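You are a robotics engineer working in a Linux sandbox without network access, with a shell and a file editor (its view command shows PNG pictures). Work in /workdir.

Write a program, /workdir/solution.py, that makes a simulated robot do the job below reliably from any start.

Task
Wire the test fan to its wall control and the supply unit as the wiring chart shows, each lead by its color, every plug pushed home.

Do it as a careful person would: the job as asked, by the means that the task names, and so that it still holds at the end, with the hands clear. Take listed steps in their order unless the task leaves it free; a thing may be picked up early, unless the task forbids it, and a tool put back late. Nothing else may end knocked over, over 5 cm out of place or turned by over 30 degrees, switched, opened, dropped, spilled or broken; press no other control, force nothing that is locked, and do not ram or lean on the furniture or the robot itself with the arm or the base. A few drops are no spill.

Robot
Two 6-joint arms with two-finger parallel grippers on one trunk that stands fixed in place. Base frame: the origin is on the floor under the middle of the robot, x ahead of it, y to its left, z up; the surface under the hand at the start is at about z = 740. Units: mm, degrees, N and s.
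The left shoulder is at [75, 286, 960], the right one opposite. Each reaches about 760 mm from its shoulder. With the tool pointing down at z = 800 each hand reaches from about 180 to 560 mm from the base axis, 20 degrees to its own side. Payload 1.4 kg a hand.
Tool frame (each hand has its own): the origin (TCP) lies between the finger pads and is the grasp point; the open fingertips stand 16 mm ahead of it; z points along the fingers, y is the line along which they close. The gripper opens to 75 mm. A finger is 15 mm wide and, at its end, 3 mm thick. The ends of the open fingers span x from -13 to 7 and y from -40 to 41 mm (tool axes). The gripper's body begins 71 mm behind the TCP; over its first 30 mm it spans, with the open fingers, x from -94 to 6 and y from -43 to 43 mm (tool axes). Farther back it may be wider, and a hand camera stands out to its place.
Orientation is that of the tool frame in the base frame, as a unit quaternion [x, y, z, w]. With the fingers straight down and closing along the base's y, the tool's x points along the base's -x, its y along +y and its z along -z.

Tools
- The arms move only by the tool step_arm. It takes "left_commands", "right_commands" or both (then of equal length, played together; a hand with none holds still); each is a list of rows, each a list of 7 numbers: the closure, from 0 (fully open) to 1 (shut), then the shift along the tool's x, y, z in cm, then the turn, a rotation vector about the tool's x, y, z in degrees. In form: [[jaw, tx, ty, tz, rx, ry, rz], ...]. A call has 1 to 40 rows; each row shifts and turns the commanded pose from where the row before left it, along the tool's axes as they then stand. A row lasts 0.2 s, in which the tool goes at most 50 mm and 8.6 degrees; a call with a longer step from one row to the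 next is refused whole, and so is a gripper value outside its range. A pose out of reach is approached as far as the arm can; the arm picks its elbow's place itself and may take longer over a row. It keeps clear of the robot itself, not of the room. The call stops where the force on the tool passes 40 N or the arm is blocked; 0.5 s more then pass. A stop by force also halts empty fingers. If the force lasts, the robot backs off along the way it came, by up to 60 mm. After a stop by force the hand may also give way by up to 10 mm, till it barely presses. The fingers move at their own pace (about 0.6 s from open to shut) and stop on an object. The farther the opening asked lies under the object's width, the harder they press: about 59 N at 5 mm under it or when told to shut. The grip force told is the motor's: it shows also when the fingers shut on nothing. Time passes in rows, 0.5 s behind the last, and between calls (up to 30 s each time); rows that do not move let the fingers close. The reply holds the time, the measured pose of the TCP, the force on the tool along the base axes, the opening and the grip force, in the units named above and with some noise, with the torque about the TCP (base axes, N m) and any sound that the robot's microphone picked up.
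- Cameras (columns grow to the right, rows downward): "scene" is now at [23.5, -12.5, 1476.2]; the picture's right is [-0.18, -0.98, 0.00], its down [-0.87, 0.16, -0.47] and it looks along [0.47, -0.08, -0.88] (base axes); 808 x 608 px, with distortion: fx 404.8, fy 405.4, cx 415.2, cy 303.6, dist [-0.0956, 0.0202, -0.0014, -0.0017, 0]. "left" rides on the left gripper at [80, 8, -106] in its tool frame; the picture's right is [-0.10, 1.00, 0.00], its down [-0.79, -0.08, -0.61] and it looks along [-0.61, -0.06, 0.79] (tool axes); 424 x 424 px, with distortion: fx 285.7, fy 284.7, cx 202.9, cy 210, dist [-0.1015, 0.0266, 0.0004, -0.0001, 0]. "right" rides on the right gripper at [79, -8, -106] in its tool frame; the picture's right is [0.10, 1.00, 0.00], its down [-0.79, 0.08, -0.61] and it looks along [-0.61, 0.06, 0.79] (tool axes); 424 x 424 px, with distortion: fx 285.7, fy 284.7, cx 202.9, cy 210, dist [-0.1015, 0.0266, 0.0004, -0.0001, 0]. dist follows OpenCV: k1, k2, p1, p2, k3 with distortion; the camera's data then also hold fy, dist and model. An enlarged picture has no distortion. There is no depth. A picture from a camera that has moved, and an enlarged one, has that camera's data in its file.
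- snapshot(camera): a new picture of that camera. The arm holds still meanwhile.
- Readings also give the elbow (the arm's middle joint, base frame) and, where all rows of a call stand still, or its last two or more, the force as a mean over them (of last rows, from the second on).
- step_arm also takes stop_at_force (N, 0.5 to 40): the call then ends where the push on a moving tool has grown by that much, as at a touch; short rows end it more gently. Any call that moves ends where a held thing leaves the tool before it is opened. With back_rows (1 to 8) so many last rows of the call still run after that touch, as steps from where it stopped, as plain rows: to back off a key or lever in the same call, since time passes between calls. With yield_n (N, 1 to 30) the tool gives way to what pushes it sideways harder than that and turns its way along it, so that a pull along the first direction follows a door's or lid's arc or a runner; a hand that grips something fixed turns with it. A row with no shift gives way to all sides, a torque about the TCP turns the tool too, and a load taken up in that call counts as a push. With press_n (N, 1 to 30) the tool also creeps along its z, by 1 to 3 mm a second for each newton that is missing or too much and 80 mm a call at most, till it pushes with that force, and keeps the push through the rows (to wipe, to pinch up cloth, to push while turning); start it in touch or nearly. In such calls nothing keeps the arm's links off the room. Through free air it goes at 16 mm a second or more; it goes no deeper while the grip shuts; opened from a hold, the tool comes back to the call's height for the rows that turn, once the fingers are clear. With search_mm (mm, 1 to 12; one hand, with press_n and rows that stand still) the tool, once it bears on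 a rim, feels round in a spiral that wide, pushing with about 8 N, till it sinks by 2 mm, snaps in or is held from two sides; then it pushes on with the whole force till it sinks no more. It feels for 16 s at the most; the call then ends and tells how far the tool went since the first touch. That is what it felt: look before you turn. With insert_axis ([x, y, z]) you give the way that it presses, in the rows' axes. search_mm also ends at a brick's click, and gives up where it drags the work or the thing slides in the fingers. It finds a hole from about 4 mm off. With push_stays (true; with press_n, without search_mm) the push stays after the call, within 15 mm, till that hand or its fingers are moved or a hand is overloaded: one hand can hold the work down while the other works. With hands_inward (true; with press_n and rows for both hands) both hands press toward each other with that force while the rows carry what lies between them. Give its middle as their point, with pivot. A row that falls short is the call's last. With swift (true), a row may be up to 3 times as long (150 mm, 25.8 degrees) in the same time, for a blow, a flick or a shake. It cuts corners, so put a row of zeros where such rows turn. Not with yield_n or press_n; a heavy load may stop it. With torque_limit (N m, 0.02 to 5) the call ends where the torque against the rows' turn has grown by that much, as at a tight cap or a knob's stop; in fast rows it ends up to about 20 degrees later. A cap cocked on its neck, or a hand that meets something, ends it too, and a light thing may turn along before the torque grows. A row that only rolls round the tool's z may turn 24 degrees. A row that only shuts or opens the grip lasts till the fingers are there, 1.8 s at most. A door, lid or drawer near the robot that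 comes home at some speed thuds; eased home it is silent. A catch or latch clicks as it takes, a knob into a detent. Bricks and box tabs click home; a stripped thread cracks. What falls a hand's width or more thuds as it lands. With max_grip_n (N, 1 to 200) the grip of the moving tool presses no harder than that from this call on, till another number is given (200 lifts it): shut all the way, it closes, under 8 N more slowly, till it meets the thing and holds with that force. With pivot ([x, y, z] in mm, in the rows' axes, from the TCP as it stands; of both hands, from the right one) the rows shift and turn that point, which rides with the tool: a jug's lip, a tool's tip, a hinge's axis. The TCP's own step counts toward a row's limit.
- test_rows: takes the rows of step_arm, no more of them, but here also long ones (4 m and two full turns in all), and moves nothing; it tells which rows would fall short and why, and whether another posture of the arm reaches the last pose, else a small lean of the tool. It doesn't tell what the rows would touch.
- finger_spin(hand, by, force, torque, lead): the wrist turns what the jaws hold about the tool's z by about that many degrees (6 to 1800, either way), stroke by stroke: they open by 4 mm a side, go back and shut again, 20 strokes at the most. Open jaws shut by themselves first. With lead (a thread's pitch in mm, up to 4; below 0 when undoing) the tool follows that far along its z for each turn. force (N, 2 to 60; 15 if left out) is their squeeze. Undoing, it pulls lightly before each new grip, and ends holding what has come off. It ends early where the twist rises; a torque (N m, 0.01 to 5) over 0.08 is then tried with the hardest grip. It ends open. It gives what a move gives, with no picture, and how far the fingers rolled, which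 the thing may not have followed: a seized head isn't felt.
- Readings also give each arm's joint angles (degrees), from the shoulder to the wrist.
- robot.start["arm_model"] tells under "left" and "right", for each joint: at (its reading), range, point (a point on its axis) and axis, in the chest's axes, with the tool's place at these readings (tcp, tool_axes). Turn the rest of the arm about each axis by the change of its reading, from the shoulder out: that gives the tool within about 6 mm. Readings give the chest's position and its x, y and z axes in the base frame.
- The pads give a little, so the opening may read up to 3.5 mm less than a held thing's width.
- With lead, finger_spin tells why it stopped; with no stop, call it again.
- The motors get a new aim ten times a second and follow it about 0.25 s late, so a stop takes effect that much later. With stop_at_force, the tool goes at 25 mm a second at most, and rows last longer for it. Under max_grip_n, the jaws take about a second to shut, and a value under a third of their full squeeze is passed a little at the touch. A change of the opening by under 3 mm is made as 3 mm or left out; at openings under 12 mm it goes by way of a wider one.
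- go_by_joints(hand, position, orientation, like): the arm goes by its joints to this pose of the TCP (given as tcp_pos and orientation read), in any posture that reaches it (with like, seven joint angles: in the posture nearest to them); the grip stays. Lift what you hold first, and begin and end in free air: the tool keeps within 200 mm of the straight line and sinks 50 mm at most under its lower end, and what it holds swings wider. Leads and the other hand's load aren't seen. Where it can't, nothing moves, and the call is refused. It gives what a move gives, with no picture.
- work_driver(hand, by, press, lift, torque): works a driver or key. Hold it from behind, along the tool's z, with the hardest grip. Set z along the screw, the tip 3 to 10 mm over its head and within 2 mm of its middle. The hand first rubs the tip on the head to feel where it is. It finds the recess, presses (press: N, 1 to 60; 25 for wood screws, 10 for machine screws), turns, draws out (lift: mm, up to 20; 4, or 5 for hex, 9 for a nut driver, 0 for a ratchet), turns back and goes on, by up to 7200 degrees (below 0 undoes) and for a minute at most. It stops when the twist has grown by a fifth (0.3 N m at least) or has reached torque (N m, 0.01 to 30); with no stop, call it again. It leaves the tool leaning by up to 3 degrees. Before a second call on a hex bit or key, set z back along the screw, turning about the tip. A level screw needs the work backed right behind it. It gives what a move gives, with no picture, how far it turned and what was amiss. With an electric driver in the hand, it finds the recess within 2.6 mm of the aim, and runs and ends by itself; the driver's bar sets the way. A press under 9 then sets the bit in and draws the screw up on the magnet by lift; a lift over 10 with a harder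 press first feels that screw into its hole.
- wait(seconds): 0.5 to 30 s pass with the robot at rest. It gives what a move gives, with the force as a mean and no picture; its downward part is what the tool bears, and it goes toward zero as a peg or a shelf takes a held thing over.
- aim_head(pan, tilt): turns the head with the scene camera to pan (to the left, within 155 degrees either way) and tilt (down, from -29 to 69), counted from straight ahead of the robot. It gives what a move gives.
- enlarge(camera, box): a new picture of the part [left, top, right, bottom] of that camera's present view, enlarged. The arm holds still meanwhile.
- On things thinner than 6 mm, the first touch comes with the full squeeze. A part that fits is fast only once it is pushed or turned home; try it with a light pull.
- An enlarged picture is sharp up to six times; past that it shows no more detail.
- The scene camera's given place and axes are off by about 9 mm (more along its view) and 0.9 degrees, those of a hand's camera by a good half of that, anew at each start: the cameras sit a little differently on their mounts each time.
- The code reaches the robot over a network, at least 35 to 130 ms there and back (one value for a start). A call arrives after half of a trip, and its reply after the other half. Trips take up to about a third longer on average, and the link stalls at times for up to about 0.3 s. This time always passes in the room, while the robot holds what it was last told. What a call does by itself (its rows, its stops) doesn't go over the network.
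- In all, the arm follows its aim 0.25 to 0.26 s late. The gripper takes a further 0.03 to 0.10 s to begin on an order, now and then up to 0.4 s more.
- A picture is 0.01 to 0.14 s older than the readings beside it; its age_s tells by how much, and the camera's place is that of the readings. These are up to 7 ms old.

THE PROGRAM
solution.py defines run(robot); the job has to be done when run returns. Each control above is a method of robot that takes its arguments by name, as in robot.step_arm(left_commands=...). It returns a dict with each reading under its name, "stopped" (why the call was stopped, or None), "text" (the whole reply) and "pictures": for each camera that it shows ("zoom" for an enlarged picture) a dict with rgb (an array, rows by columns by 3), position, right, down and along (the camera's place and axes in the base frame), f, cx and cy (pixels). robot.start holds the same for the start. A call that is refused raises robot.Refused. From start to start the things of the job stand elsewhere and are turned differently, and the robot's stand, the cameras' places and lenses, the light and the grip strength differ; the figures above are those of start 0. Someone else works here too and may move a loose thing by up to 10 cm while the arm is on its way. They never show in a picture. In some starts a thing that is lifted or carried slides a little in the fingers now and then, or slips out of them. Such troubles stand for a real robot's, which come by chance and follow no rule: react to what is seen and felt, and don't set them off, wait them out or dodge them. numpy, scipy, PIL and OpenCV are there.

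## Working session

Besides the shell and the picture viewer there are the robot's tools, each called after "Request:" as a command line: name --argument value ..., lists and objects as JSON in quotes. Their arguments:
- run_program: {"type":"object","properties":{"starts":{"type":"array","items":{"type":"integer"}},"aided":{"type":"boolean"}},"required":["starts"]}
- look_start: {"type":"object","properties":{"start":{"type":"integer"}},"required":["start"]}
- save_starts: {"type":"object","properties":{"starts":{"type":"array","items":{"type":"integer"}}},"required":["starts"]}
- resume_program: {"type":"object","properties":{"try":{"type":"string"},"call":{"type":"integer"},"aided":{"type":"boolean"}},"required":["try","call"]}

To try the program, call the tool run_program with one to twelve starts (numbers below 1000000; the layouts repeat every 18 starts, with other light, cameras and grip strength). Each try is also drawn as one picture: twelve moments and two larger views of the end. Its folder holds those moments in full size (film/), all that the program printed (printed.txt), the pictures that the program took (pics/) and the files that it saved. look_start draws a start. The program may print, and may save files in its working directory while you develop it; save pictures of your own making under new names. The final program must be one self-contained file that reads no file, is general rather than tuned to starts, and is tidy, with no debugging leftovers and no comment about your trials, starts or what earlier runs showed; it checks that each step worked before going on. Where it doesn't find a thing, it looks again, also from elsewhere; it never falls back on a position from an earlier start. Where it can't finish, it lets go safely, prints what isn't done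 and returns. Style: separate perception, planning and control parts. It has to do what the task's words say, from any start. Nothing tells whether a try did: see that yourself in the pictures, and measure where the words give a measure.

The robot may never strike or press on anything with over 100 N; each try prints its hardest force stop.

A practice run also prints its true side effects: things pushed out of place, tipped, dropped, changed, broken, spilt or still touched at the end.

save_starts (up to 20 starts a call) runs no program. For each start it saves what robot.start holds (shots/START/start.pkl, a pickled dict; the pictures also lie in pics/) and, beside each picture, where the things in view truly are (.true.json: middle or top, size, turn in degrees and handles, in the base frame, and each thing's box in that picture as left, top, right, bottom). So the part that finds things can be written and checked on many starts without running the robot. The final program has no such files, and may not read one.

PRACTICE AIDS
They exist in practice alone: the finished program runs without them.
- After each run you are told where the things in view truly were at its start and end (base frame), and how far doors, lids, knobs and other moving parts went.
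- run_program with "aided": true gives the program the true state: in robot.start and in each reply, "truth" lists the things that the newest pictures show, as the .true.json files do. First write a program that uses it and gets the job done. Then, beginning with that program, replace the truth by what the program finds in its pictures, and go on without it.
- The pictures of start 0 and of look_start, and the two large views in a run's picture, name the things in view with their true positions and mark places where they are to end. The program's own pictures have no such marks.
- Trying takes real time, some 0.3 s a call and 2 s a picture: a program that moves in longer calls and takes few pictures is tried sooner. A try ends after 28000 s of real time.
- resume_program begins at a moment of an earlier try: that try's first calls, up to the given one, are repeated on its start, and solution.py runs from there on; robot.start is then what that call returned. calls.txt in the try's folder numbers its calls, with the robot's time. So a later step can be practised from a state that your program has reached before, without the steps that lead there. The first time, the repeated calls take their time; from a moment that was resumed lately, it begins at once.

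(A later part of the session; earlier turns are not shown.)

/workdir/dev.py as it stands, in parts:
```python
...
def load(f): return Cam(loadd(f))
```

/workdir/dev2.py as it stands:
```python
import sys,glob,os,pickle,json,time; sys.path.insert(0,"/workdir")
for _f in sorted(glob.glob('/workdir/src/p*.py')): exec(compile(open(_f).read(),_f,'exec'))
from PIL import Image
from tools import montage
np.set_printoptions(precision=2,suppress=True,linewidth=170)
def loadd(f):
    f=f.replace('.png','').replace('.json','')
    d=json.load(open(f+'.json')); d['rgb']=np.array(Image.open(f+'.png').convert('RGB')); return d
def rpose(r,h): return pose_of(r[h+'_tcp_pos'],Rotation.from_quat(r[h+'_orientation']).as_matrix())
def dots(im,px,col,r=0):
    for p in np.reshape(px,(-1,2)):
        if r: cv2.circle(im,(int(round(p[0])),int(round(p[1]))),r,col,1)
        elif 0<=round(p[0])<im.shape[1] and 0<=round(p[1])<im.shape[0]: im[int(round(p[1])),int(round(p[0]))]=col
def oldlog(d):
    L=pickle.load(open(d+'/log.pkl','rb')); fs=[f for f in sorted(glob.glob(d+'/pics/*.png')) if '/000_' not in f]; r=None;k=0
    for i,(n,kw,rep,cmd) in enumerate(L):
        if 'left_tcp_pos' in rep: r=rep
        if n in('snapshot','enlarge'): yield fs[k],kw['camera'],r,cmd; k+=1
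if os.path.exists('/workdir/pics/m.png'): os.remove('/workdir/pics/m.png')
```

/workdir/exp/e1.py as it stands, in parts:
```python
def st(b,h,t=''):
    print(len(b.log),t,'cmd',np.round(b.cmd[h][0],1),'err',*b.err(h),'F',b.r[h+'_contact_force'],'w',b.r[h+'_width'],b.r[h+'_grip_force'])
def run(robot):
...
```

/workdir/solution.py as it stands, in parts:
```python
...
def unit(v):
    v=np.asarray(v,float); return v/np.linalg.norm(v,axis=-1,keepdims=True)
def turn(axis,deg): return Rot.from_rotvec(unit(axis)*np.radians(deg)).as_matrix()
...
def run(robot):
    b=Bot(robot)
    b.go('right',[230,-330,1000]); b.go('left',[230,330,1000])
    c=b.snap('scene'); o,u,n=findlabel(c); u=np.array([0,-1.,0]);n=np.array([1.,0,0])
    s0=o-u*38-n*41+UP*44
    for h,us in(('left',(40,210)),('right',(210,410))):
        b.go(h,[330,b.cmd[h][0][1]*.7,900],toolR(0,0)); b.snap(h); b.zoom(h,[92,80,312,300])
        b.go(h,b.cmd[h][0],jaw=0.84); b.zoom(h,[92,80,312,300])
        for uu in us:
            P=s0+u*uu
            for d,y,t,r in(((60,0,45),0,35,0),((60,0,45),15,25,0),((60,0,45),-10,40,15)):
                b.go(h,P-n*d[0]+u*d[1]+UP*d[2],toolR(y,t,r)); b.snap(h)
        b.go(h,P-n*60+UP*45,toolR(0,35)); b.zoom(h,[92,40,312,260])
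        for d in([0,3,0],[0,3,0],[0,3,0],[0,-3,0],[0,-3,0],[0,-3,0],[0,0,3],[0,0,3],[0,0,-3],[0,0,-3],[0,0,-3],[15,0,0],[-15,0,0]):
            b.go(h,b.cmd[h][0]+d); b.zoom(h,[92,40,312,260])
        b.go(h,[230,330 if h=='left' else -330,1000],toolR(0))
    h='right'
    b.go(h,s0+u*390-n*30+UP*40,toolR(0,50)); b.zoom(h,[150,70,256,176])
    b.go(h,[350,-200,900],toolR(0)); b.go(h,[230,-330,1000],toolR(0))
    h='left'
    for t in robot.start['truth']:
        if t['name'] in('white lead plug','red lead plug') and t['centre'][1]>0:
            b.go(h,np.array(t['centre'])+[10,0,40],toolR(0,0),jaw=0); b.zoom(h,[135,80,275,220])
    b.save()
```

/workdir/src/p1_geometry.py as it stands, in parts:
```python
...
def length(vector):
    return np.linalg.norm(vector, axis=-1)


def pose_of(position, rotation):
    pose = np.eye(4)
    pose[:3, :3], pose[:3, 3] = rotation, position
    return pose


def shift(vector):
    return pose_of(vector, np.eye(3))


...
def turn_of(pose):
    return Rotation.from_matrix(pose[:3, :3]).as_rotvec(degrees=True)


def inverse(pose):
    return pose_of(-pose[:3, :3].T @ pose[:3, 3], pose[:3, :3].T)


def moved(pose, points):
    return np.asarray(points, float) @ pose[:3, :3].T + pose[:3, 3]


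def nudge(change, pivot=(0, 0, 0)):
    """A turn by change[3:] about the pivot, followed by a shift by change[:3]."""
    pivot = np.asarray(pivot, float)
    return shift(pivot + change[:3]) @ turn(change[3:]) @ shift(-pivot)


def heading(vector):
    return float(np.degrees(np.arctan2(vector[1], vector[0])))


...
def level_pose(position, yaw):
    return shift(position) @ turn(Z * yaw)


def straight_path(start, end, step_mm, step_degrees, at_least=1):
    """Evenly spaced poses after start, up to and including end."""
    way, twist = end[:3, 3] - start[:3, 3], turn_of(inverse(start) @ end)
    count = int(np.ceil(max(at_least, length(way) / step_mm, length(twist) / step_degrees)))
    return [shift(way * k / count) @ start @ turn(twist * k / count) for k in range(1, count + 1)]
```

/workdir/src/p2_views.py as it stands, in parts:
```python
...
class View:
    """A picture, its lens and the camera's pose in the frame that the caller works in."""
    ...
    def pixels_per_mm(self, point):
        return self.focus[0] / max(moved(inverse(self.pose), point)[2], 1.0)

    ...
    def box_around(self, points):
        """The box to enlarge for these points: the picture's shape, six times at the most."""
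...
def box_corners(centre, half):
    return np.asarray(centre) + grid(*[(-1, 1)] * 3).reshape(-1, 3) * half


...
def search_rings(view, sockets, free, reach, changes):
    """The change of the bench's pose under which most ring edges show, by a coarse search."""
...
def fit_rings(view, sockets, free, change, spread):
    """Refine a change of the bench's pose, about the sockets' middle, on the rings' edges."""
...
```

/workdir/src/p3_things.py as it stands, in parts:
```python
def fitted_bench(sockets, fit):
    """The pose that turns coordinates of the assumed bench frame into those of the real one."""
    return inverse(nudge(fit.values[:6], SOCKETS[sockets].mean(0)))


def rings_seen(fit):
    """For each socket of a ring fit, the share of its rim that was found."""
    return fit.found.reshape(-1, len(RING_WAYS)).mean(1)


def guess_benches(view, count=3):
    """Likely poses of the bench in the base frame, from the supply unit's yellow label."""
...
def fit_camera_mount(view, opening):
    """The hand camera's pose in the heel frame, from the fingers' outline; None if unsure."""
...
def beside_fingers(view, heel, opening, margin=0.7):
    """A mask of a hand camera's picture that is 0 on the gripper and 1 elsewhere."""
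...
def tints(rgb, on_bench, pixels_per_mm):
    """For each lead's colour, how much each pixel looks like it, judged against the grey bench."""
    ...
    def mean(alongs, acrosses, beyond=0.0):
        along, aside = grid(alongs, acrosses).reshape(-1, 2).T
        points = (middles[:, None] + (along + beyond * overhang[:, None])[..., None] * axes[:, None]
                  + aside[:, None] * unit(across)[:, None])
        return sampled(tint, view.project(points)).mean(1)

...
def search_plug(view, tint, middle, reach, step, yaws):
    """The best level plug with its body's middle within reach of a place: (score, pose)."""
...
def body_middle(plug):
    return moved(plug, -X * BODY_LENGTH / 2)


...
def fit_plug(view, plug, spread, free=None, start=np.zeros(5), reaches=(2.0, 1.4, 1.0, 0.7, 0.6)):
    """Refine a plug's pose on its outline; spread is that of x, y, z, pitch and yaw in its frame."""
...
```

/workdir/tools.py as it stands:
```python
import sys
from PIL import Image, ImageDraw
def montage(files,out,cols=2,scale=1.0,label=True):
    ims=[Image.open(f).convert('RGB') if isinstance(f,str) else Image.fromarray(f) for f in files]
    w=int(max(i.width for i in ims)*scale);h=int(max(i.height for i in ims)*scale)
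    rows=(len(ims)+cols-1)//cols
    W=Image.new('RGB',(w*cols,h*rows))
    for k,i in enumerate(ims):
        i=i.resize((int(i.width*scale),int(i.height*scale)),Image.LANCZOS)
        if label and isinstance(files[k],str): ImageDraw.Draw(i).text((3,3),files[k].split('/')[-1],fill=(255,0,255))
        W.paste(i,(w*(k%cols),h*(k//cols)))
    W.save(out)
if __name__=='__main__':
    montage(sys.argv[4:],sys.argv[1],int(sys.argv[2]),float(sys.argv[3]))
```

```bash
cd /workdir; cat > src/p5_kinematics.py <<'E'
# ======================================================================================
# Planning
# ======================================================================================

FINGERS_DOWN = pose_of(0, np.diag([-1.0, 1.0, -1.0]))


class Kinematics:
    """One arm's joints for poses of its heel in the base frame, from the robot's own model."""

    def __init__(self, start, hand):
        model, used = start["arm_model"][hand], [0, 1, 3, 4, 5, 6]
        chest = Z * start["chest position"][2]
        self.limits, self.home = np.array(model["range"])[used], np.array(model["at"])[used]
        self.points, self.axes = np.array(model["point"])[used] + chest, unit(model["axis"])[used]
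        axes = Rotation.from_matrix(np.transpose(model["tool_axes"])).as_matrix()
        self.heel = pose_of(model["tcp"] + chest, axes) @ shift(HEEL)
        square = np.array([0.0, 0, 90, 90, 90, 0])
        (self.heel, self.points, self.axes), self.home = self.chain(square), square
        wrist = np.r_[self.points[5, :2], self.points[4, 2]]
        self.wrist, self.drop = moved(inverse(self.heel), wrist), self.points[3, 2] - wrist[2]
        self.upper_arm, self.forearm = np.diff(self.points[1:4, ::2], axis=0)

    def chain(self, joints):
        """The heel's pose, and a point and the axis of each joint, at these joint angles."""
        pose, points, axes = np.eye(4), [], []
        for point, axis, angle in zip(self.points, self.axes, joints - self.home):
            points.append(moved(pose, point))
            axes.append(pose[:3, :3] @ axis)
            pose = pose @ nudge(np.r_[0, 0, 0, axis * angle], point)
        return pose @ self.heel, np.array(points), np.array(axes)

    def slopes(self, joints):
        """The heel's shift and turn (rows) for a degree of each joint (columns)."""
        heel, points, axes = self.chain(joints)
        return np.hstack([np.radians(np.cross(axes, heel[:3, 3] - points)), axes]).T

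    def joints(self, heels):
        """The joint angles for one pose or many; out of reach, the elbow is past its limit."""
        x, y, z = np.moveaxis(heels[..., :3, :3] @ self.wrist + heels[..., :3, 3], -1, 0)
        x, y = x - self.points[0, 0], y - self.points[0, 1]
        swing = np.arctan2(y, x)
        ahead, left, up = np.moveaxis(heels[..., :3, :3] @ FINGERS_DOWN[:3, :3], (-2, -1), (0, 1))
        ahead, left = np.cos(swing) * ahead + np.sin(swing) * left, np.cos(swing) * left - np.sin(swing) * ahead
        pitch, roll = np.arctan2(ahead[2], up[2]), np.arctan2(left[0], left[1])
        side = -np.arcsin(np.clip(left[2], -1, 1))
        out = np.hypot(x, y) - self.points[1, 0] + self.points[0, 0] + self.drop * np.sin(pitch)
        rise = z - self.points[1, 2] + self.drop * np.cos(pitch)
        upper, fore = length(self.upper_arm), length(self.forearm)
        bend = np.arccos(np.clip((out ** 2 + rise ** 2 - upper ** 2 - fore ** 2) / (2 * upper * fore), -1, 1))
        shoulder = np.arctan2(out, rise) - np.arctan2(fore * np.sin(bend), upper + fore * np.cos(bend))
        elbow = bend - np.arctan2(*self.forearm) + np.pi / 2
        return np.degrees(np.stack([swing * self.axes[0, 2], shoulder, elbow, np.pi + pitch - shoulder - elbow,
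                                    np.pi / 2 + side * self.axes[4, 0], roll * self.axes[5, 2]], -1))

    def leeway(self, joints):
        """How many degrees the joints keep from the nearest of their limits."""
        return np.minimum(joints - self.limits[:, 0], self.limits[:, 1] - joints).min(-1)


class Calibration:
    """Where an arm's heel truly is in the bench frame: its reading, with learnt corrections.

    The corrections are an offset for each joint and a shift of the whole arm. A steady part is
    kept from sighting to sighting; a passing part, from play and flex, is found anew each time.
    """
    STEADY = np.diag(np.r_[1.2, 1.2, 1.2, 2.5, 2.5, 2.5, 10, 10, 10] ** 2)
    PASSING = np.diag(np.r_[0.15, 0.2, 0.2, 0.4, 0.4, 0.4, 0.5, 0.5, 0.5] ** 2)

    def __init__(self, kinematics):
        self.kinematics, self.base = kinematics, np.eye(4)
        self.steady, self.passing, self.doubt = np.zeros(9), np.zeros(9), self.STEADY.copy()

    def offset(self, reading, corrections):
        joints = self.kinematics.joints(reading)
        chain = self.kinematics.chain
        return shift(corrections[6:]) @ chain(joints + corrections[:6])[0] @ inverse(chain(joints)[0])

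    def true_pose(self, reading):
        return self.base @ self.offset(reading, self.steady + self.passing) @ reading

    def reading_for(self, pose):
        reading = wanted = inverse(self.base) @ pose
        for _ in range(3):
            reading = inverse(self.offset(reading, self.steady + self.passing)) @ wanted
        return reading

    def learn(self, reading, pose, spread):
        """Take in a sighting of the heel; spread is that of its shift and turn along the bench's axes."""
        expected = self.base @ self.offset(reading, self.steady) @ reading
        miss = np.r_[pose[:3, 3] - expected[:3, 3], turn_of(pose @ inverse(expected))]
        slopes = np.hstack([self.kinematics.slopes(self.kinematics.joints(reading) + self.steady[:6]), np.eye(6, 3)])
        slopes = np.kron(np.eye(2), self.base[:3, :3]) @ slopes
        gain = slopes.T @ np.linalg.inv(slopes @ (self.doubt + self.PASSING) @ slopes.T + np.diag(np.square(spread)))
        self.steady += self.doubt @ gain @ miss
        self.passing = self.PASSING @ gain @ miss
        self.doubt -= self.doubt @ gain @ slopes @ self.doubt


E
cat > src/p7_control.py <<'E'
# ======================================================================================
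# Control
# ======================================================================================

class Link:
    """The robot, with its latest readings."""

    def __init__(self, robot):
        self.robot, self.reading = robot, robot.start

    def step(self, **arguments):
        self.reading = self.robot.step_arm(**arguments)

    def picture(self, camera, box=None):
        if box is None:
            return self.robot.snapshot(camera=camera)["pictures"][camera]
        return self.robot.enlarge(camera=camera, box=box)["pictures"]["zoom"]


class Arm:
    """One arm with its gripper and camera. Poses are the heel's true ones, in the bench frame."""
    # How far a joint's command must lead, at the least, before friction lets the joint turn.
    FRICTION_LEAD = np.array([0.1, 0.3, 0.3, 0.25, 0.2, 0.1])

    def __init__(self, link, hand):
        self.link, self.hand = link, hand
        self.kinematics = Kinematics(link.reading, hand)
        self.calibration = Calibration(self.kinematics)
        self.command, self.closure = self.reading, 0.0
        self.lens = View(link.reading["pictures"][hand])
        self.mount = self.lens.pose = inverse(self.reading) @ self.lens.given_pose

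    @property
    def reading(self):
        position, orientation = (self.link.reading[f"{self.hand}_{name}"] for name in ("tcp_pos", "orientation"))
        return pose_of(position, Rotation.from_quat(orientation).as_matrix()) @ shift(HEEL)

    @property
    def pose(self):
        return self.calibration.true_pose(self.reading)

    @property
    def opening(self):
        return self.link.reading[f"{self.hand}_width"]

    def look(self, around=None):
        """A new view of the hand camera, enlarged around these points, and its mask of the fingers."""
        self.lens.pose = self.pose @ self.mount
        view = View(self.link.picture(self.hand, None if around is None else self.lens.box_around(around)), self.lens.pose)
        return view, beside_fingers(view, self.pose, self.opening)

    def send(self, commands, **options):
        """Play commanded readings, one a row; False if the robot stopped on the way."""
        for first in range(0, len(commands), 40):
            tcps = [pose @ shift(-HEEL) for pose in [self.command, *commands[first:first + 40]]]
            steps = [inverse(before) @ after for before, after in zip(tcps, tcps[1:])]
            rows = [np.r_[self.closure, step[:3, 3] / 10, turn_of(step)].tolist() for step in steps]
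            self.link.step(**{f"{self.hand}_commands": rows}, **options)
            self.command = tcps[-1] @ shift(HEEL)
            if self.link.reading["stopped"]:
                self.command = self.reading
                return False
        return True

    def move(self, *poses, speed=30.0, **options):
        """Go through the poses in straight lines, at so many millimetres a row."""
        commands = [self.command]
        for pose in poses:
            commands += straight_path(commands[-1], self.calibration.reading_for(pose), speed, 7.0)
        return self.send(commands[1:], **options)

    def open_to(self, opening):
        self.closure = 1 - opening / FULL_OPENING
        self.send([self.command] * 2)

    def settle(self, pose, tolerance, point=np.zeros(3), tries=6):
        """Work against the joints' friction till this point of the heel frame is where the pose puts it."""
        joints = self.kinematics.joints
        goal = joints(self.calibration.reading_for(pose))
        for _ in range(tries):
            if np.all(np.abs(moved(self.pose, point) - moved(pose, point)) <= tolerance):
                return True
            now = joints(self.reading)
            way = np.sign(goal - now) * (np.abs(goal - now) > 0.06)
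            lead = way * np.clip(way * (joints(self.command) - now), self.FRICTION_LEAD, 2.0)
            self.send(straight_path(self.command, self.kinematics.chain(goal + lead)[0], 5, 3, at_least=2))
        return False


E
cat > exp/logger.py <<'E'

import pickle as _pickle, time as _time, traceback as _tb
np.set_printoptions(precision=2,suppress=True,linewidth=200)
class Logged:
    def __init__(s,robot): s._r=robot; s.start=robot.start; s.Refused=robot.Refused; s.log=[]; s.truth=robot.start.get('truth')
    def __getattr__(s,name):
        def f(**k):
            r=getattr(s._r,name)(**k)
            if 'truth' in r: s.truth=r['truth']
            s.log.append((name,k,{a:(b if a!='pictures' else {c:{x:y for x,y in d.items() if x!='rgb'} for c,d in b.items()}) for a,b in r.items()},None))
            return r
        return f
    def save(s): _pickle.dump(s.log,open('log.pkl','wb'))
E
cat > exp/e3.py <<'E'

def grip(tilt,back=21.5):
    return shift([-back,0,-6])@turn(-Y*tilt)@FINGERS_DOWN
def find_bench(link):
    v=View(link.picture('scene')); g=guess_benches(v)[0]
    v.pose=inverse(g)@v.given_pose
    z=View(link.picture('scene',v.box_around(box_corners(SOCKETS.mean(0),(30,300,60))))); z.pose=v.pose
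    S=list(range(10)); free=np.ones(z.rgb.shape[:2],np.float32); piv=SOCKETS.mean(0); sight=unit(piv-z.pose[:3,3])
    ch=[np.r_[moved(nudge(np.r_[sight*d,0,0,a],LABEL_CENTRE),piv)-piv,0,0,a] for a in np.arange(-5,5.1,0.5) for d in(-10,0,10)]
    fit=fit_rings(z,S,free,search_rings(z,S,free,18,ch),[20,20,10,.7,.7,5])
    print('bench',rings_seen(fit))
    base=fitted_bench(S,fit)@inverse(g); v.pose=base@v.given_pose
    return base,v
def rings(arm,k,wide,search=True):
    S=[j for j in range(10) if abs(SOCKETS[j,1]-SOCKETS[k,1])<(200 if wide else 85)]
    v,free=arm.look(None if wide else box_corners(SOCKETS[k],(1,55,15)))
    c=np.zeros(6)
    if search: c=search_rings(v,S,free,35 if wide else 6,[np.r_[x,0,0,a,0,0] for x in np.arange(-14,15,3.5) for a in np.arange(-5,5.1,1.25)] if wide else [c])
    fit=fit_rings(v,S,free,c,[20,20,20,5,5,5] if wide else [2,2,2,.7,.7,.7])
    p=fitted_bench(S,fit)@arm.pose
    print('rings',k,rings_seen(fit),'change',p[:3,3]-arm.pose[:3,3],fit.values[3:6],'sp',fit.spread[:6])
    arm.calibration.learn(arm.reading,p,[1,1,1,.5,.5,.5] if wide else [.2,.1,.1,.2,.2,.2])
def held(arm,prior,start=np.zeros(5)):
    p=arm.pose@prior
    v,free=arm.look(box_corners(body_middle(p),(22,15,15)))
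    p2,fit=fit_plug(v,p,[2,.4,1.5,6,1.5],free,start,reaches=(3,2,1.4,1,.7,.6))
    print('held',fit.values,fit.support,fit.spread)
    return inverse(arm.pose)@p2,fit.values
def true_plug(L,colour,near,base):
    T=[t for t in L.truth if t['name']==colour+' lead plug']
    t=min(T,key=lambda t:length(moved(base,t['centre'])-near))
    e=[t for t in L.truth if t['name']==colour+' test lead'][0]['corners']
    e=min(e,key=lambda e:length(np.subtract(e,t['centre'])))
    return t,e
def one(L,link,arm,sv,base,colour,side,k,mode,off):
    h=arm.hand; TILT=38
    def st(t):
        r=link.reading; print(len(L.log),t,'heel',arm.pose[:3,3],'cmd-read',arm.command[:3,3]-arm.reading[:3,3],turn_of(arm.command@inverse(arm.reading)),'F',r[h+'_contact_force'],'w',arm.opening,r['stopped'])
    link.picture('scene'); t,e=true_plug(L,colour,[0,side*2000,0],base)
    c=moved(base,t['centre']); c[2]=6
    plug=level_pose(c,heading(np.subtract(t['centre'],e)))@shift(X*12)
    G=grip(TILT); lookpose=shift(SOCKETS[k]+(-45,0,45))@G
    if not arm.calibration.steady.any():
        arm.move(shift((-20,0,25))@lookpose); rings(arm,k,True); arm.move(lookpose); rings(arm,k,True); rings(arm,k,False)
    arm.closure=1-26/75
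    print('leeway',arm.kinematics.joints(arm.calibration.reading_for(plug@G)))
    arm.move(shift(Z*100)@plug@G,shift(Z*50)@plug@G)
    for hh in(12,None):
        v,free=arm.look(box_corners(body_middle(plug),(40,40,20)))
        T=tints(v.rgb,free>.5,v.pixels_per_mm(plug[:3,3]))
        s,p=search_plug(v,T[colour],body_middle(plug),14,1,heading(plug[:3,0])+np.arange(-10,11,2.5))
        p,fit=fit_plug(v,p,[4,3,3,.5,5],free); print('plug',s,p[:3,3]-plug[:3,3],heading(p[:3,0]),fit.support,fit.spread); plug=level_pose(p[:3,3],heading(p[:3,0]))
        if hh: arm.move(shift(Z*hh)@plug@G); arm.settle(shift(Z*hh)@plug@G,1.5); st('hover')
    arm.settle(shift(Z*4)@plug@G,1); st('hover')
    for i in range(4):
        arm.send(straight_path(arm.command,shift(-Z*3)@arm.command,1.5,1)); st('down')
    held(arm,inverse(G))
    arm.open_to(0); st('shut'); H,val=held(arm,inverse(G))
    arm.move(shift(Z*70)@plug@G,speed=15); held(arm,inverse(G),val)
    arm.move(lookpose); rings(arm,k,True); rings(arm,k,False); H,val=held(arm,inverse(G),val)
    tip=moved(H,X*14)
    def at(gap): return shift(SOCKETS[k]+(-14-gap,*off))@inverse(H)
    arm.move(shift(Z*20)@at(10)); rings(arm,k,False)
    arm.move(at(8)); print(arm.settle(at(5),[2,.7,.7],tip)); rings(arm,k,False);H,val=held(arm,inverse(G),val)
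    print(arm.settle(at(3),[2,.5,.5],tip))
    def tp(t):
        st(t); p=arm.pose@H; print('   tip',moved(p,X*14)-SOCKETS[k],turn_of(p))
    def tr():
        held(arm,inverse(G),val)
        try: t,e=true_plug(L,colour,SOCKETS[k],base); print('   TRUE',t['centre'],e,t['yaw'],t['tilt'])
        except Exception: pass
    tp('ready'); tr()
    if mode=='search':
        arm.send([arm.command]*5,press_n=25,search_mm=4,insert_axis=H[:3,0].tolist()); tp('searched'); print([l for l in link.reading['text'].split('\n') if not l.startswith(('left','right','chest','head'))]); tr()
        arm.command=arm.reading
    else:
        for i in range(12):
            arm.send(straight_path(arm.command,shift(X*3)@arm.command,1.5,1)); tp('push'); print([l for l in link.reading['text'].split('\n') if not l.startswith(('left','right','chest','head','clock'))])
            if i%3==2: tr()
        arm.send(straight_path(arm.command,arm.reading,5,3))
    arm.send([arm.command]*2); tp('rest'); tr()
    arm.open_to(26); st('open'); tr()
    arm.move(shift((-30,0,50))@arm.pose,speed=15); st('away'); arm.look(box_corners(SOCKETS[k],(30,40,20)))
    arm.move(PARK[h]); st('parked')
    link.picture('scene',sv.box_around(box_corners(SOCKETS[k],(30,30,20)))); print(true_plug(L,colour,SOCKETS[k],base))
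PARK={}
def run(robot):
    L=Logged(robot); link=Link(L); arms={h:Arm(link,h) for h in HANDS}
    try:
        for h,s in(('right',-1),('left',1)):
            a=arms[h]; a.mount=fit_camera_mount(a.lens,a.opening); PARK[h]=shift((230,s*330,1000))@FINGERS_DOWN; a.move(PARK[h])
        base,sv=find_bench(link); print(inverse(base)[:3,3])
        for h in HANDS: arms[h].calibration.base=base; PARK[h]=base@PARK[h]
        one(L,link,arms['left'],sv,base,'blue',1,5,'search',(0,0))
        one(L,link,arms['left'],sv,base,'white',1,1,'push',(0,0))
    except Exception: _tb.print_exc()
    L.save()
E
cat src/p*.py exp/logger.py exp/e3.py > solution.py
cat > /tmp/t1.py <<'E'
exec(open('dev2.py').read())
st=pickle.load(open('shots/0/start.pkl','rb'))
for h in HANDS:
    K=Kinematics(st,h); p=rpose(st,h)@shift(HEEL); q=K.joints(p); print(q,st[h+'_joint angles'])
    q=np.array([20,30,100,40,70,-50.]); P=K.chain(q)[0]; print(K.joints(np.array([P,P])))
    for c,y in(((415,150,746),100),((319,108,746),97),((395,-28,746),90),((279,252,746),90),((270,-410,746),-90),((426,-427,746),-85)):
      for t in (30,38): print(h,c,t,K.joints(level_pose(c,y)@shift([-21.5,0,-6])@turn(-Y*t)@FINGERS_DOWN))
E
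python3 /tmp/t1.py
```

```text
[42.72 14.34 85.06 81.23 90.35 42.49] [42.7, 14.4, 0.0, 85.0, 81.3, 90.3, 42.5]
[[ 20.    29.99 100.02  40.    70.   -50.01]
 [ 20.    29.99 100.02  40.    70.   -50.01]]
left (415, 150, 746) 30 [ 30.75  53.86  79.23  67.56 112.26 134.85]
left (415, 150, 746) 38 [ 33.19  60.97  68.23  78.93 116.67 139.99]
left (319, 108, 746) 30 [ 44.29  44.88  97.29  62.09 108.22 145.24]
left (319, 108, 746) 38 [ 46.57  51.74  87.49  72.92 111.45 149.81]
left (395, -28, 746) 30 [ 49.87  86.69  13.76 103.37 108.8  143.87]
left (395, -28, 746) 38 [ 51.58  88.2   13.76 109.52 112.49 148.  ]
left (279, 252, 746) 30 [ 28.19  23.45 135.83  35.98 116.15 121.76]
left (279, 252, 746) 38 [ 33.03  28.99 130.46  43.61 121.08 129.52]
left (270, -410, 746) 30 [ 71.85  87.43  13.76  50.06  81.04 -15.85]
left (270, -410, 746) 38 [ 71.16  88.64  13.76  41.12  78.53 -15.05]
left (426, -427, 746) 30 [ 61.31  87.67  13.76  50.71  78.41 -20.8 ]
left (426, -427, 746) 38 [ 60.52  88.73  13.76  42.1   75.22 -19.74]
[23.87  3.94 90.95 84.87 89.73 23.75] [23.9, 4.0, 0.0, 90.9, 84.9, 89.8, 23.7]
[[ 20.    29.99 100.01  39.99  70.   -50.  ]
 [ 20.    29.99 100.01  39.99  70.   -50.  ]]
right (415, 150, 746) 30 [ 46.12  67.12  52.68  41.4   66.18 -49.88]
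right (415, 150, 746) 38 [ 43.88  62.42  64.68  29.37  59.26 -49.57]
right (319, 108, 746) 30 [ 51.74  44.75  97.23  15.9   69.2  -41.15]
right (319, 108, 746) 38 [ 49.29  42.49 105.12   4.66  62.91 -40.9 ]
right (395, -28, 746) 30 [ 31.17  38.86 107.84  16.66  64.67 -55.06]
right (395, -28, 746) 38 [ 27.94  37.82 113.     9.08  57.05 -56.06]
right (279, 252, 746) 30 [ 65.6   64.46  59.1   28.7   78.08 -21.45]
right (279, 252, 746) 38 [ 64.43  58.37  74.73  11.73  74.59 -20.66]
right (270, -410, 746) 30 [-10.95  13.71 150.8    9.23 119.4   77.4 ]
right (270, -410, 746) 38 [ -4.26  16.07 151.02   9.58 127.88  84.59]
right (426, -427, 746) 30 [ -9.14  35.97 112.53  23.48 119.    73.78]
right (426, -427, 746) 38 [ -5.27  36.51 114.26  21.3  127.29  77.05]
```

```bash
cd /workdir; python3 - <<'E'
s=open('exp/e3.py').read()
s=s.replace("one(L,link,arms['left'],sv,base,'blue',1,5,'search',(0,0))","one(L,link,arms['right'],sv,base,'red',1,4,'search',(0,0))")
s=s.replace("one(L,link,arms['left'],sv,base,'white',1,1,'push',(0,0))","one(L,link,arms['right'],sv,base,'white',-1,7,'push',(0,0))")
open('exp/e3.py','w').write(s)
E
cat src/p*.py exp/logger.py exp/e3.py > solution.py
```

```text
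(no output)
```

Request:
run_program --starts '[0]' --aided true

```text
start 0: the program ran to its end; ended at 120 s after 125 calls; force stops 0; side effects: none; picture: runs/007_start0/film.png
truly, at the start (base frame, mm): green test lead middle [273.0, -79.0, 742.0]; green lead plug middle [279.0, 252.0, 746.0], turned -179.0 degrees; green lead plug middle [270.0, -410.0, 746.0], turned -176.0 degrees; white test lead middle [352.0, -181.0, 742.0]; white lead plug middle [319.0, 108.0, 746.0], turned -6.0 degrees; white lead plug middle [390.0, -470.0, 746.0], turned -171.0 degrees; red test lead middle [342.0, -12.0, 743.0]; red lead plug middle [344.0, 226.0, 746.0], turned 2.0 degrees; red lead plug middle [280.0, -238.0, 746.0], turned 149.0 degrees; black test lead middle [402.0, -228.0, 743.0]; black lead plug middle [395.0, -28.0, 746.0], turned -16.0 degrees; black lead plug middle [426.0, -427.0, 746.0], turned -1.0 degrees; blue test lead middle [412.0, -52.0, 744.0]; blue lead plug middle [434.0, 142.0, 746.0], turned -174.0 degrees; blue lead plug middle [311.0, -217.0, 746.0], turned -29.0 degrees
truly, at the end (base frame, mm): green test lead middle [273.0, -79.0, 742.0]; green lead plug middle [279.0, 252.0, 746.0], turned -179.0 degrees; green lead plug middle [269.0, -410.0, 746.0], turned -6.0 degrees; white test lead middle [351.0, -181.0, 742.0]; white lead plug middle [319.0, 108.0, 746.0], turned -168.0 degrees; white lead plug middle [390.0, -470.0, 746.0], turned -169.0 degrees; red test lead middle [369.0, -101.0, 756.0]; red lead plug middle [483.0, -75.0, 785.0], turned -94.0 degrees; red lead plug middle [276.0, -277.0, 746.0], turned -33.0 degrees; black test lead middle [380.0, -168.0, 744.0]; black lead plug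 middle [397.0, 17.0, 746.0], turned -179.0 degrees; black lead plug middle [469.0, -264.0, 746.0], turned 98.0 degrees; blue test lead middle [410.0, -51.0, 744.0]; blue lead plug middle [435.0, 142.0, 746.0], turned -173.0 degrees; blue lead plug middle [322.0, -228.0, 746.0], turned -5.0 degrees
8.45] [ 1.7  -4.15 -1.26]
[]
held [-0.39  0.08 -1.14 -1.64 -0.38] 0.3333333333333333 [1.16 0.17 0.81 5.07 1.16]
   TRUE [390.0, -470.0, 746.0] [387.0, -446.0, 746.0] -170.0 90
109 push heel [  -9.14 -387.05   44.04] cmd-read [ 4.49  0.68 15.14] [-2.54  1.62  3.39] F [-10.8, 0.6, -0.1] w 1.8 None
   tip [24.85  1.89  6.94] [ 1.71 -3.54 -1.27]
[]
110 push heel [  -9.8  -387.09   43.36] cmd-read [ 8.16  0.71 15.8 ] [-2.43  1.01  3.44] F [-16.8, 0.1, 3.1] w 1.8 None
   tip [24.27  1.84  5.89] [ 1.61 -2.92 -1.32]
[]
111 push heel [ -10.37 -387.01   43.37] cmd-read [11.74  0.64 15.76] [-2.36  0.39  3.59] F [-17.0, -0.4, 4.2] w 1.8 None
   tip [23.77  1.83  5.53] [ 1.55 -2.3  -1.48]
[]
held [-0.7  -0.   -1.04 -1.5  -0.11] 0.21052631578947367 [1.4  0.18 0.84 5.37 1.2 ]
   TRUE [390.0, -470.0, 746.0] [387.0, -446.0, 746.0] -170.0 90
113 push heel [ -11.36 -387.33   43.78] cmd-read [15.75  0.97 15.32] [-2.21 -0.33  3.52] F [-17.8, 0.4, 5.1] w 1.8 None
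   tip [22.86  1.56  5.51] [ 1.42 -1.58 -1.42]
[]
114 push heel [ -12.08 -387.46   43.78] cmd-read [19.49  1.09 15.29] [-2.1  -1.17  3.57] F [-19.5, 1.1, 5.9] w 1.8 None
   tip [22.22  1.42  5.02] [ 1.32 -0.74 -1.47]
[]
115 push heel [ -12.63 -387.45   43.82] cmd-read [23.05  1.09 15.24] [-2.14 -1.75  3.68] F [-21.9, 0.6, 7.4] w 1.8 None
   tip [21.71  1.36  4.7 ] [ 1.37 -0.16 -1.6 ]
[]
held [-0.34 -0.13 -0.26 -0.91  0.19] 0.3076923076923077 [1.54 0.2  0.87 5.5  1.35]
   TRUE [390.0, -470.0, 746.0] [387.0, -446.0, 746.0] -170.0 90
118 rest heel [ -10.36 -384.26   40.82] cmd-read [-2.43 -3.24  3.17] [-2.66  2.52  2.51] F [-11.9, 0.1, 10.1] w 1.8 None
   tip [23.65  2.82  3.06] [ 4.08 -2.59 -4.02]
held [-0.87 -0.12 -0.9  -1.42  0.13] 0.3157894736842105 [1.37 0.19 0.86 5.36 0.85]
   TRUE [390.0, -470.0, 746.0] [387.0, -446.0, 746.0] -170.0 90
120 open heel [ -10.44 -375.84   41.74] cmd-read [ -2.5  -11.67   2.14] [-3.13  2.77  1.39] F [-14.0, 3.4, 11.0] w 25.5 None
held [ 0.48 -0.07  0.59  1.93 -0.22] 0.13513513513513514 [1.8  0.08 0.6  0.79 0.63]
   TRUE [390.0, -470.0, 746.0] [387.0, -446.0, 746.0] -169.0 90
122 away heel [  -4.55 -375.06  101.94] cmd-read [-36.14  -0.6   -9.7 ] [-3.64 11.42  3.78] F [5.7, 0.0, -1.3] w 25.9 None
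124 parked heel [-263.11 -469.85  215.38] cmd-read [ 2.83 -8.23 45.94] [-3.64 11.66  4.17] F [-3.2, 2.2, -4.1] w 25.9 None
({'name': 'white lead plug', 'centre': [390.0, -470.0, 746.0], 'size': [12.0, 12.0, 52.0], 'yaw': -169.0, 'tilt': 90, 'foot_top_z': [740.0, 752.0]}, [387.0, -446.0, 746.0])
```

```bash
cd /workdir; head -72 runs/007_start0/printed.txt | cut -c1-260; ls runs/007_start0/pics | grep png | tr '\n' ' '; python3 tools.py pics/m.png 6 0.65 $(ls runs/007_start0/pics/*.png | sed -n '6,29p')
```

```text
bench [1. 1. 1. 1. 1. 1. 1. 1. 1. 1.]
[487.09 153.6  747.45]
rings 4 [1. 1. 1. 1. 1. 1. 0.] change [-7.72 14.27  2.54] [-0.95 -0.56 -2.04] sp [0.13 0.07 0.08 0.05 0.92 0.07]
rings 4 [1. 1. 1. 1. 1. 1. 0.] change [-1.73  0.37 -0.45] [ 0.06  0.34 -0.22] sp [0.1  0.06 0.06 0.03 0.82 0.05]
rings 4 [1. 1. 1.] change [ 0.33 -0.04 -0.6 ] [0.01 0.26 0.07] sp [0.14 0.03 0.07 0.11 0.45 0.23]
leeway [ 55.17  62.33  64.87  20.45  69.17 -29.37]
plug 0.52666664 [-13.74   7.5   -0.39] 88.10357756226837 0.38461538461538464 [0.89 0.21 0.6  0.32 0.21]
16 hover heel [-157.24   71.79   11.61] cmd-read [-3.05 -0.36  1.73] [0.06 0.16 0.5 ] F [0.9, 1.0, 0.2] w 26.6 None
plug 0.85 [-3.94 15.45  0.49] 92.82486141085806 0.8783783783783784 [0.6  0.06 0.22 0.2  0.14]
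18 hover heel [-159.67   86.84    3.21] cmd-read [-2.41  0.75 -0.62] [-0.22  0.22  0.63] F [-3.7, -5.2, 1.2] w 26.6 None
19 down heel [-159.46   87.74    2.01] cmd-read [-2.63 -0.17 -2.43] [-0.3   0.35  0.51] F [2.7, 4.2, 0.2] w 26.6 None
20 down heel [-159.6    87.58    0.99] cmd-read [-2.48 -0.03 -4.42] [-0.14  0.2   0.45] F [-4.3, -6.3, 4.0] w 26.6 None
21 down heel [-159.48   87.61    1.1 ] cmd-read [-2.61 -0.05 -7.52] [-0.22  0.27  0.48] F [0.2, 1.1, 1.8] w 26.6 None
22 down heel [-158.01   89.89    1.06] cmd-read [ -4.1   -2.34 -10.48] [-0.89  0.62  0.43] F [-0.2, -0.7, 2.2] w 26.6 None
held [-0.35  0.56 -0.84  5.06  0.78] 0.1891891891891892 [0.96 0.07 0.32 0.37 0.25]
24 shut heel [-158.54   89.9     0.98] cmd-read [ -3.58  -2.37 -10.39] [-0.99  0.57  0.33] F [-1.2, -2.9, 3.3] w 10.5 None
held [-1.16  0.45 -1.48  3.12 -0.23] 0.7931034482758621 [1.36 0.07 0.44 0.22 0.22]
held [-0.93  0.52 -1.36  3.73 -0.38] 0.7586206896551724 [1.3  0.07 0.42 0.22 0.23]
rings 4 [1.   1.   1.   0.81 1.   0.61 0.  ] change [-0.11  1.15  0.76] [ 0.07 -0.71 -0.16] sp [0.12 0.07 0.08 0.04 0.85 0.06]
rings 4 [1.   0.58 1.  ] change [-0.23 -0.36 -0.78] [ 0.04  0.06 -0.2 ] sp [0.14 0.04 0.07 0.12 0.47 0.26]
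held [-0.62 -0.08 -1.58  3.33  1.47] 0.5666666666666667 [1.22 0.07 0.4  0.25 0.26]
rings 4 [1.   0.39 1.  ] change [-0.19  0.19  0.32] [-0.02  0.24  0.09] sp [0.13 0.04 0.05 0.1  0.52 0.26]
True
rings 4 [1.   0.19 1.  ] change [ 0.98 -1.2  -0.32] [0.1  0.26 0.43] sp [0.12 0.05 0.04 0.08 0.58 0.29]
held [-1.48 -0.22 -0.88  4.58  1.83] 0.7931034482758621 [1.2  0.06 0.39 0.23 0.22]
True
41 ready heel [ -36.57 -210.33   38.76] cmd-read [1.03 0.85 1.67] [ 0.46 -0.27  0.09] F [0.0, -0.4, -0.5] w 10.5 None
   tip [-2.98 -0.44 -0.01] [-0.18 -0.15  0.19]
held [-1.61 -0.2  -0.96  4.14  1.87] 0.6666666666666666 [1.21 0.06 0.39 0.24 0.23]
   TRUE [461.0, -75.0, 785.0] [437.0, -75.0, 783.0] -114.0 94
43 searched heel [ -11.19 -213.73   38.31] cmd-read [-24.06   4.43   2.04] [ 3.3  -6.42 -3.2 ] F [-9.2, 3.3, 6.2] w 10.5 None
   tip [22.71 -1.77 -4.09] [-3.09  5.92  3.4 ]
['clock: 50.2', 'the right tool went since the first touch: [9.6, -0.8, 0.9]', 'heard: snap']
held [-0.58  0.02 -0.77  3.08  0.85] 0.6428571428571429 [1.64 0.08 0.52 0.25 0.31]
   TRUE [483.0, -76.0, 785.0] [459.0, -77.0, 784.0] -98.0 91
45 rest heel [ -11.19 -213.73   38.31] cmd-read [0. 0. 0.] [0. 0. 0.] F [-10.1, 2.7, 5.5] w 10.5 None
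   tip [22.71 -1.77 -4.09] [-3.09  5.92  3.4 ]
held [-1.4  -0.16 -0.77  2.35  1.41] 0.7142857142857143 [1.28 0.07 0.41 0.25 0.25]
   TRUE [483.0, -76.0, 785.0] [459.0, -77.0, 784.0] -98.0 91
47 open heel [  -9.86 -209.5    38.72] cmd-read [-1.41 -4.2  -0.46] [-0.29  0.72 -0.23] F [-10.0, 3.4, 3.7] w 25.5 None
held [ 1.06 -0.68 -1.36  2.82 -0.65] 0.35135135135135137 [0.97 0.04 0.31 0.28 0.18]
   TRUE [483.0, -75.0, 785.0] [459.0, -76.0, 784.0] -95.0 91
49 away heel [   8.06 -208.06  111.16] cmd-read [-47.83  -0.64 -21.93] [-3.75 11.61  3.59] F [6.1, 3.8, 0.7] w 25.5 None
51 parked heel [-262.43 -468.15  214.23] cmd-read [  1.64 -10.11  47.55] [-3.5  11.51  4.28] F [1.3, 0.9, 1.1] w 25.5 None
({'name': 'red lead plug', 'centre': [483.0, -75.0, 785.0], 'size': [12.0, 12.0, 52.0], 'yaw': -95.0, 'tilt': 91, 'foot_top_z': [778.0, 792.0]}, [459.0, -76.0, 784.0])
leeway [-17.28  32.69 123.65   7.46 124.42  61.64]
plug 0.6102403 [ 0.65 12.49 -0.31] -84.31118802844722 0.35526315789473684 [0.71 0.11 0.45 0.32 0.22]
62 hover heel [ -67.29 -598.02    7.63] cmd-read [-36.67 -11.8   19.51] [-3.72 11.7   4.12] F [0.3, 1.6, -0.4] w 25.5 None
plug 0.605557 [-1.46  7.3  -0.74] -84.65839572634393 0.4864864864864865 [0.76 0.16 0.32 0.27 0.23]
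69 hover heel [ -66.78 -597.09    7.11] cmd-read [-39.3   -6.33  10.79] [-1.5  11.61  4.1 ] F [-3.1, 0.4, 3.1] w 25.5 None
70 down heel [ -66.69 -596.99    6.91] cmd-read [-39.4   -6.43   7.99] [-1.5  11.61  4.1 ] F [-4.7, 1.0, 5.2] w 25.5 None
71 down heel [ -66.64 -597.08    6.59] cmd-read [-39.45  -6.34   5.3 ] [-1.52 11.42  4.08] F [-4.5, 2.4, 10.1] w 25.5 None
72 down heel [ -66.52 -596.91    6.26] cmd-read [-39.58  -6.51   2.61] [-1.41 11.17  4.08] F [-5.6, 2.2, 11.1] w 25.5 None
73 down heel [ -66.67 -597.31    5.86] cmd-read [-39.43  -6.12  -0.02] [-1.07 10.95  3.9 ] F [-5.5, 2.5, 14.7] w 25.5 None
held [ 0.01  0.1   0.26  0.56 -0.05] 0.0945945945945946 [1.47 0.11 0.73 3.53 0.75]
75 shut heel [ -59.97 -598.43    4.44] cmd-read [-46.11  -4.95   1.5 ] [-0.89 12.38  3.99] F [-5.9, 1.6, 8.2] w 1.8 None
held [-0.32 -0.01 -0.02  0.    0.09] 0.2727272727272727 [1.65 0.2  0.87 5.48 1.33]
held [-0.54  0.3  -0.94 -1.56 -0.58] 0.3684210526315789 [1.06 0.13 0.8  4.77 0.74]
rings 7 [0.   1.   1.   0.83 1.   1.  ] change [-4.6   1.14 -1.83] [-0.58  0.2   0.23] sp [0.1  0.06 0.06 0.04 0.9  0.08]
rings 7 [1.   0.78 1.   0.  ] change [0.44 0.25 0.39] [-0.39  0.08  0.04] sp [0.13 0.04 0.06 0.09 0.5  0.23]
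held [ 0.07  0.04 -0.1  -0.19 -0.04] 0.16666666666666666 [1.56 0.2  0.9  5.53 1.35]
rings 7 [1.   0.72 1.   0.  ] change [-0.99  1.36 -0.81] [-0.17  0.11 -0.14] sp [0.11 0.04 0.04 0.08 0.52 0.21]
False
rings 7 [1.   0.42 1.   0.  ] change [-0.58  1.2  -0.64] [-0.07 -0.11 -0.18] sp [0.13 0.04 0.04 0.07 0.56 0.22]
held [-1.28 -0.12 -1.17 -1.82  0.01] 0.21052631578947367 [1.42 0.22 0.86 5.52 1.28]
False
99 ready heel [  -9.72 -385.23   48.81] cmd-read [-16.08  -1.08  10.39] [-2.98  5.8   3.57] F [-4.8, -0.7, -0.7] w 1.8 None
   tip [23.68  3.55 14.15] [ 2.08 -7.7  -1.41]
held [-1.21  0.   -0.97 -1.85 -0.03] 0.10526315789473684 [1.52 0.22 0.92 5.5  1.28]
   TRUE [390.0, -470.0, 746.0] [387.0, -446.0, 746.0] -169.0 90
101 push heel [  -9.77 -385.65   49.02] cmd-read [-13.01  -0.65  10.16] [-2.87  5.18  3.61] F [-7.7, -1.2, -1.1] w 1.8 None
   tip [23.73  3.12 14.  ] [ 1.98 -7.09 -1.46]
000_left.png 000_right.png 000_scene.png 003_scene.png 004_zoom.png 005_scene.png 007_right.png 009_right.png 010_zoom.png 013_zoom.png 019_zoom.png 026_zoom.png 028_zoom.png 030_zoom.png 033_right.png 034_zoom.png 035_zoom.png 038_zoom.png 043_zoom.png 044_zoom.png 048_zoom.png 051_zoom.png 053_zoom.png 055_zoom.png 057_zoom.png 060_zoom.png 061_scene.png 063_zoom.png 072_zoom.png 085_zoom.png 088_zoom.png 090_zoom.png 092_right.png 093_zoom.png 095_zoom.png 097_zoom.png 106_zoom.png 107_zoom.png 115_zoom.png 120_zoom.png 124_zoom.png 129_zoom.png 133_zoom.png 137_zoom.png 139_zoom.png 141_zoom.png 143_zoom.png 
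```

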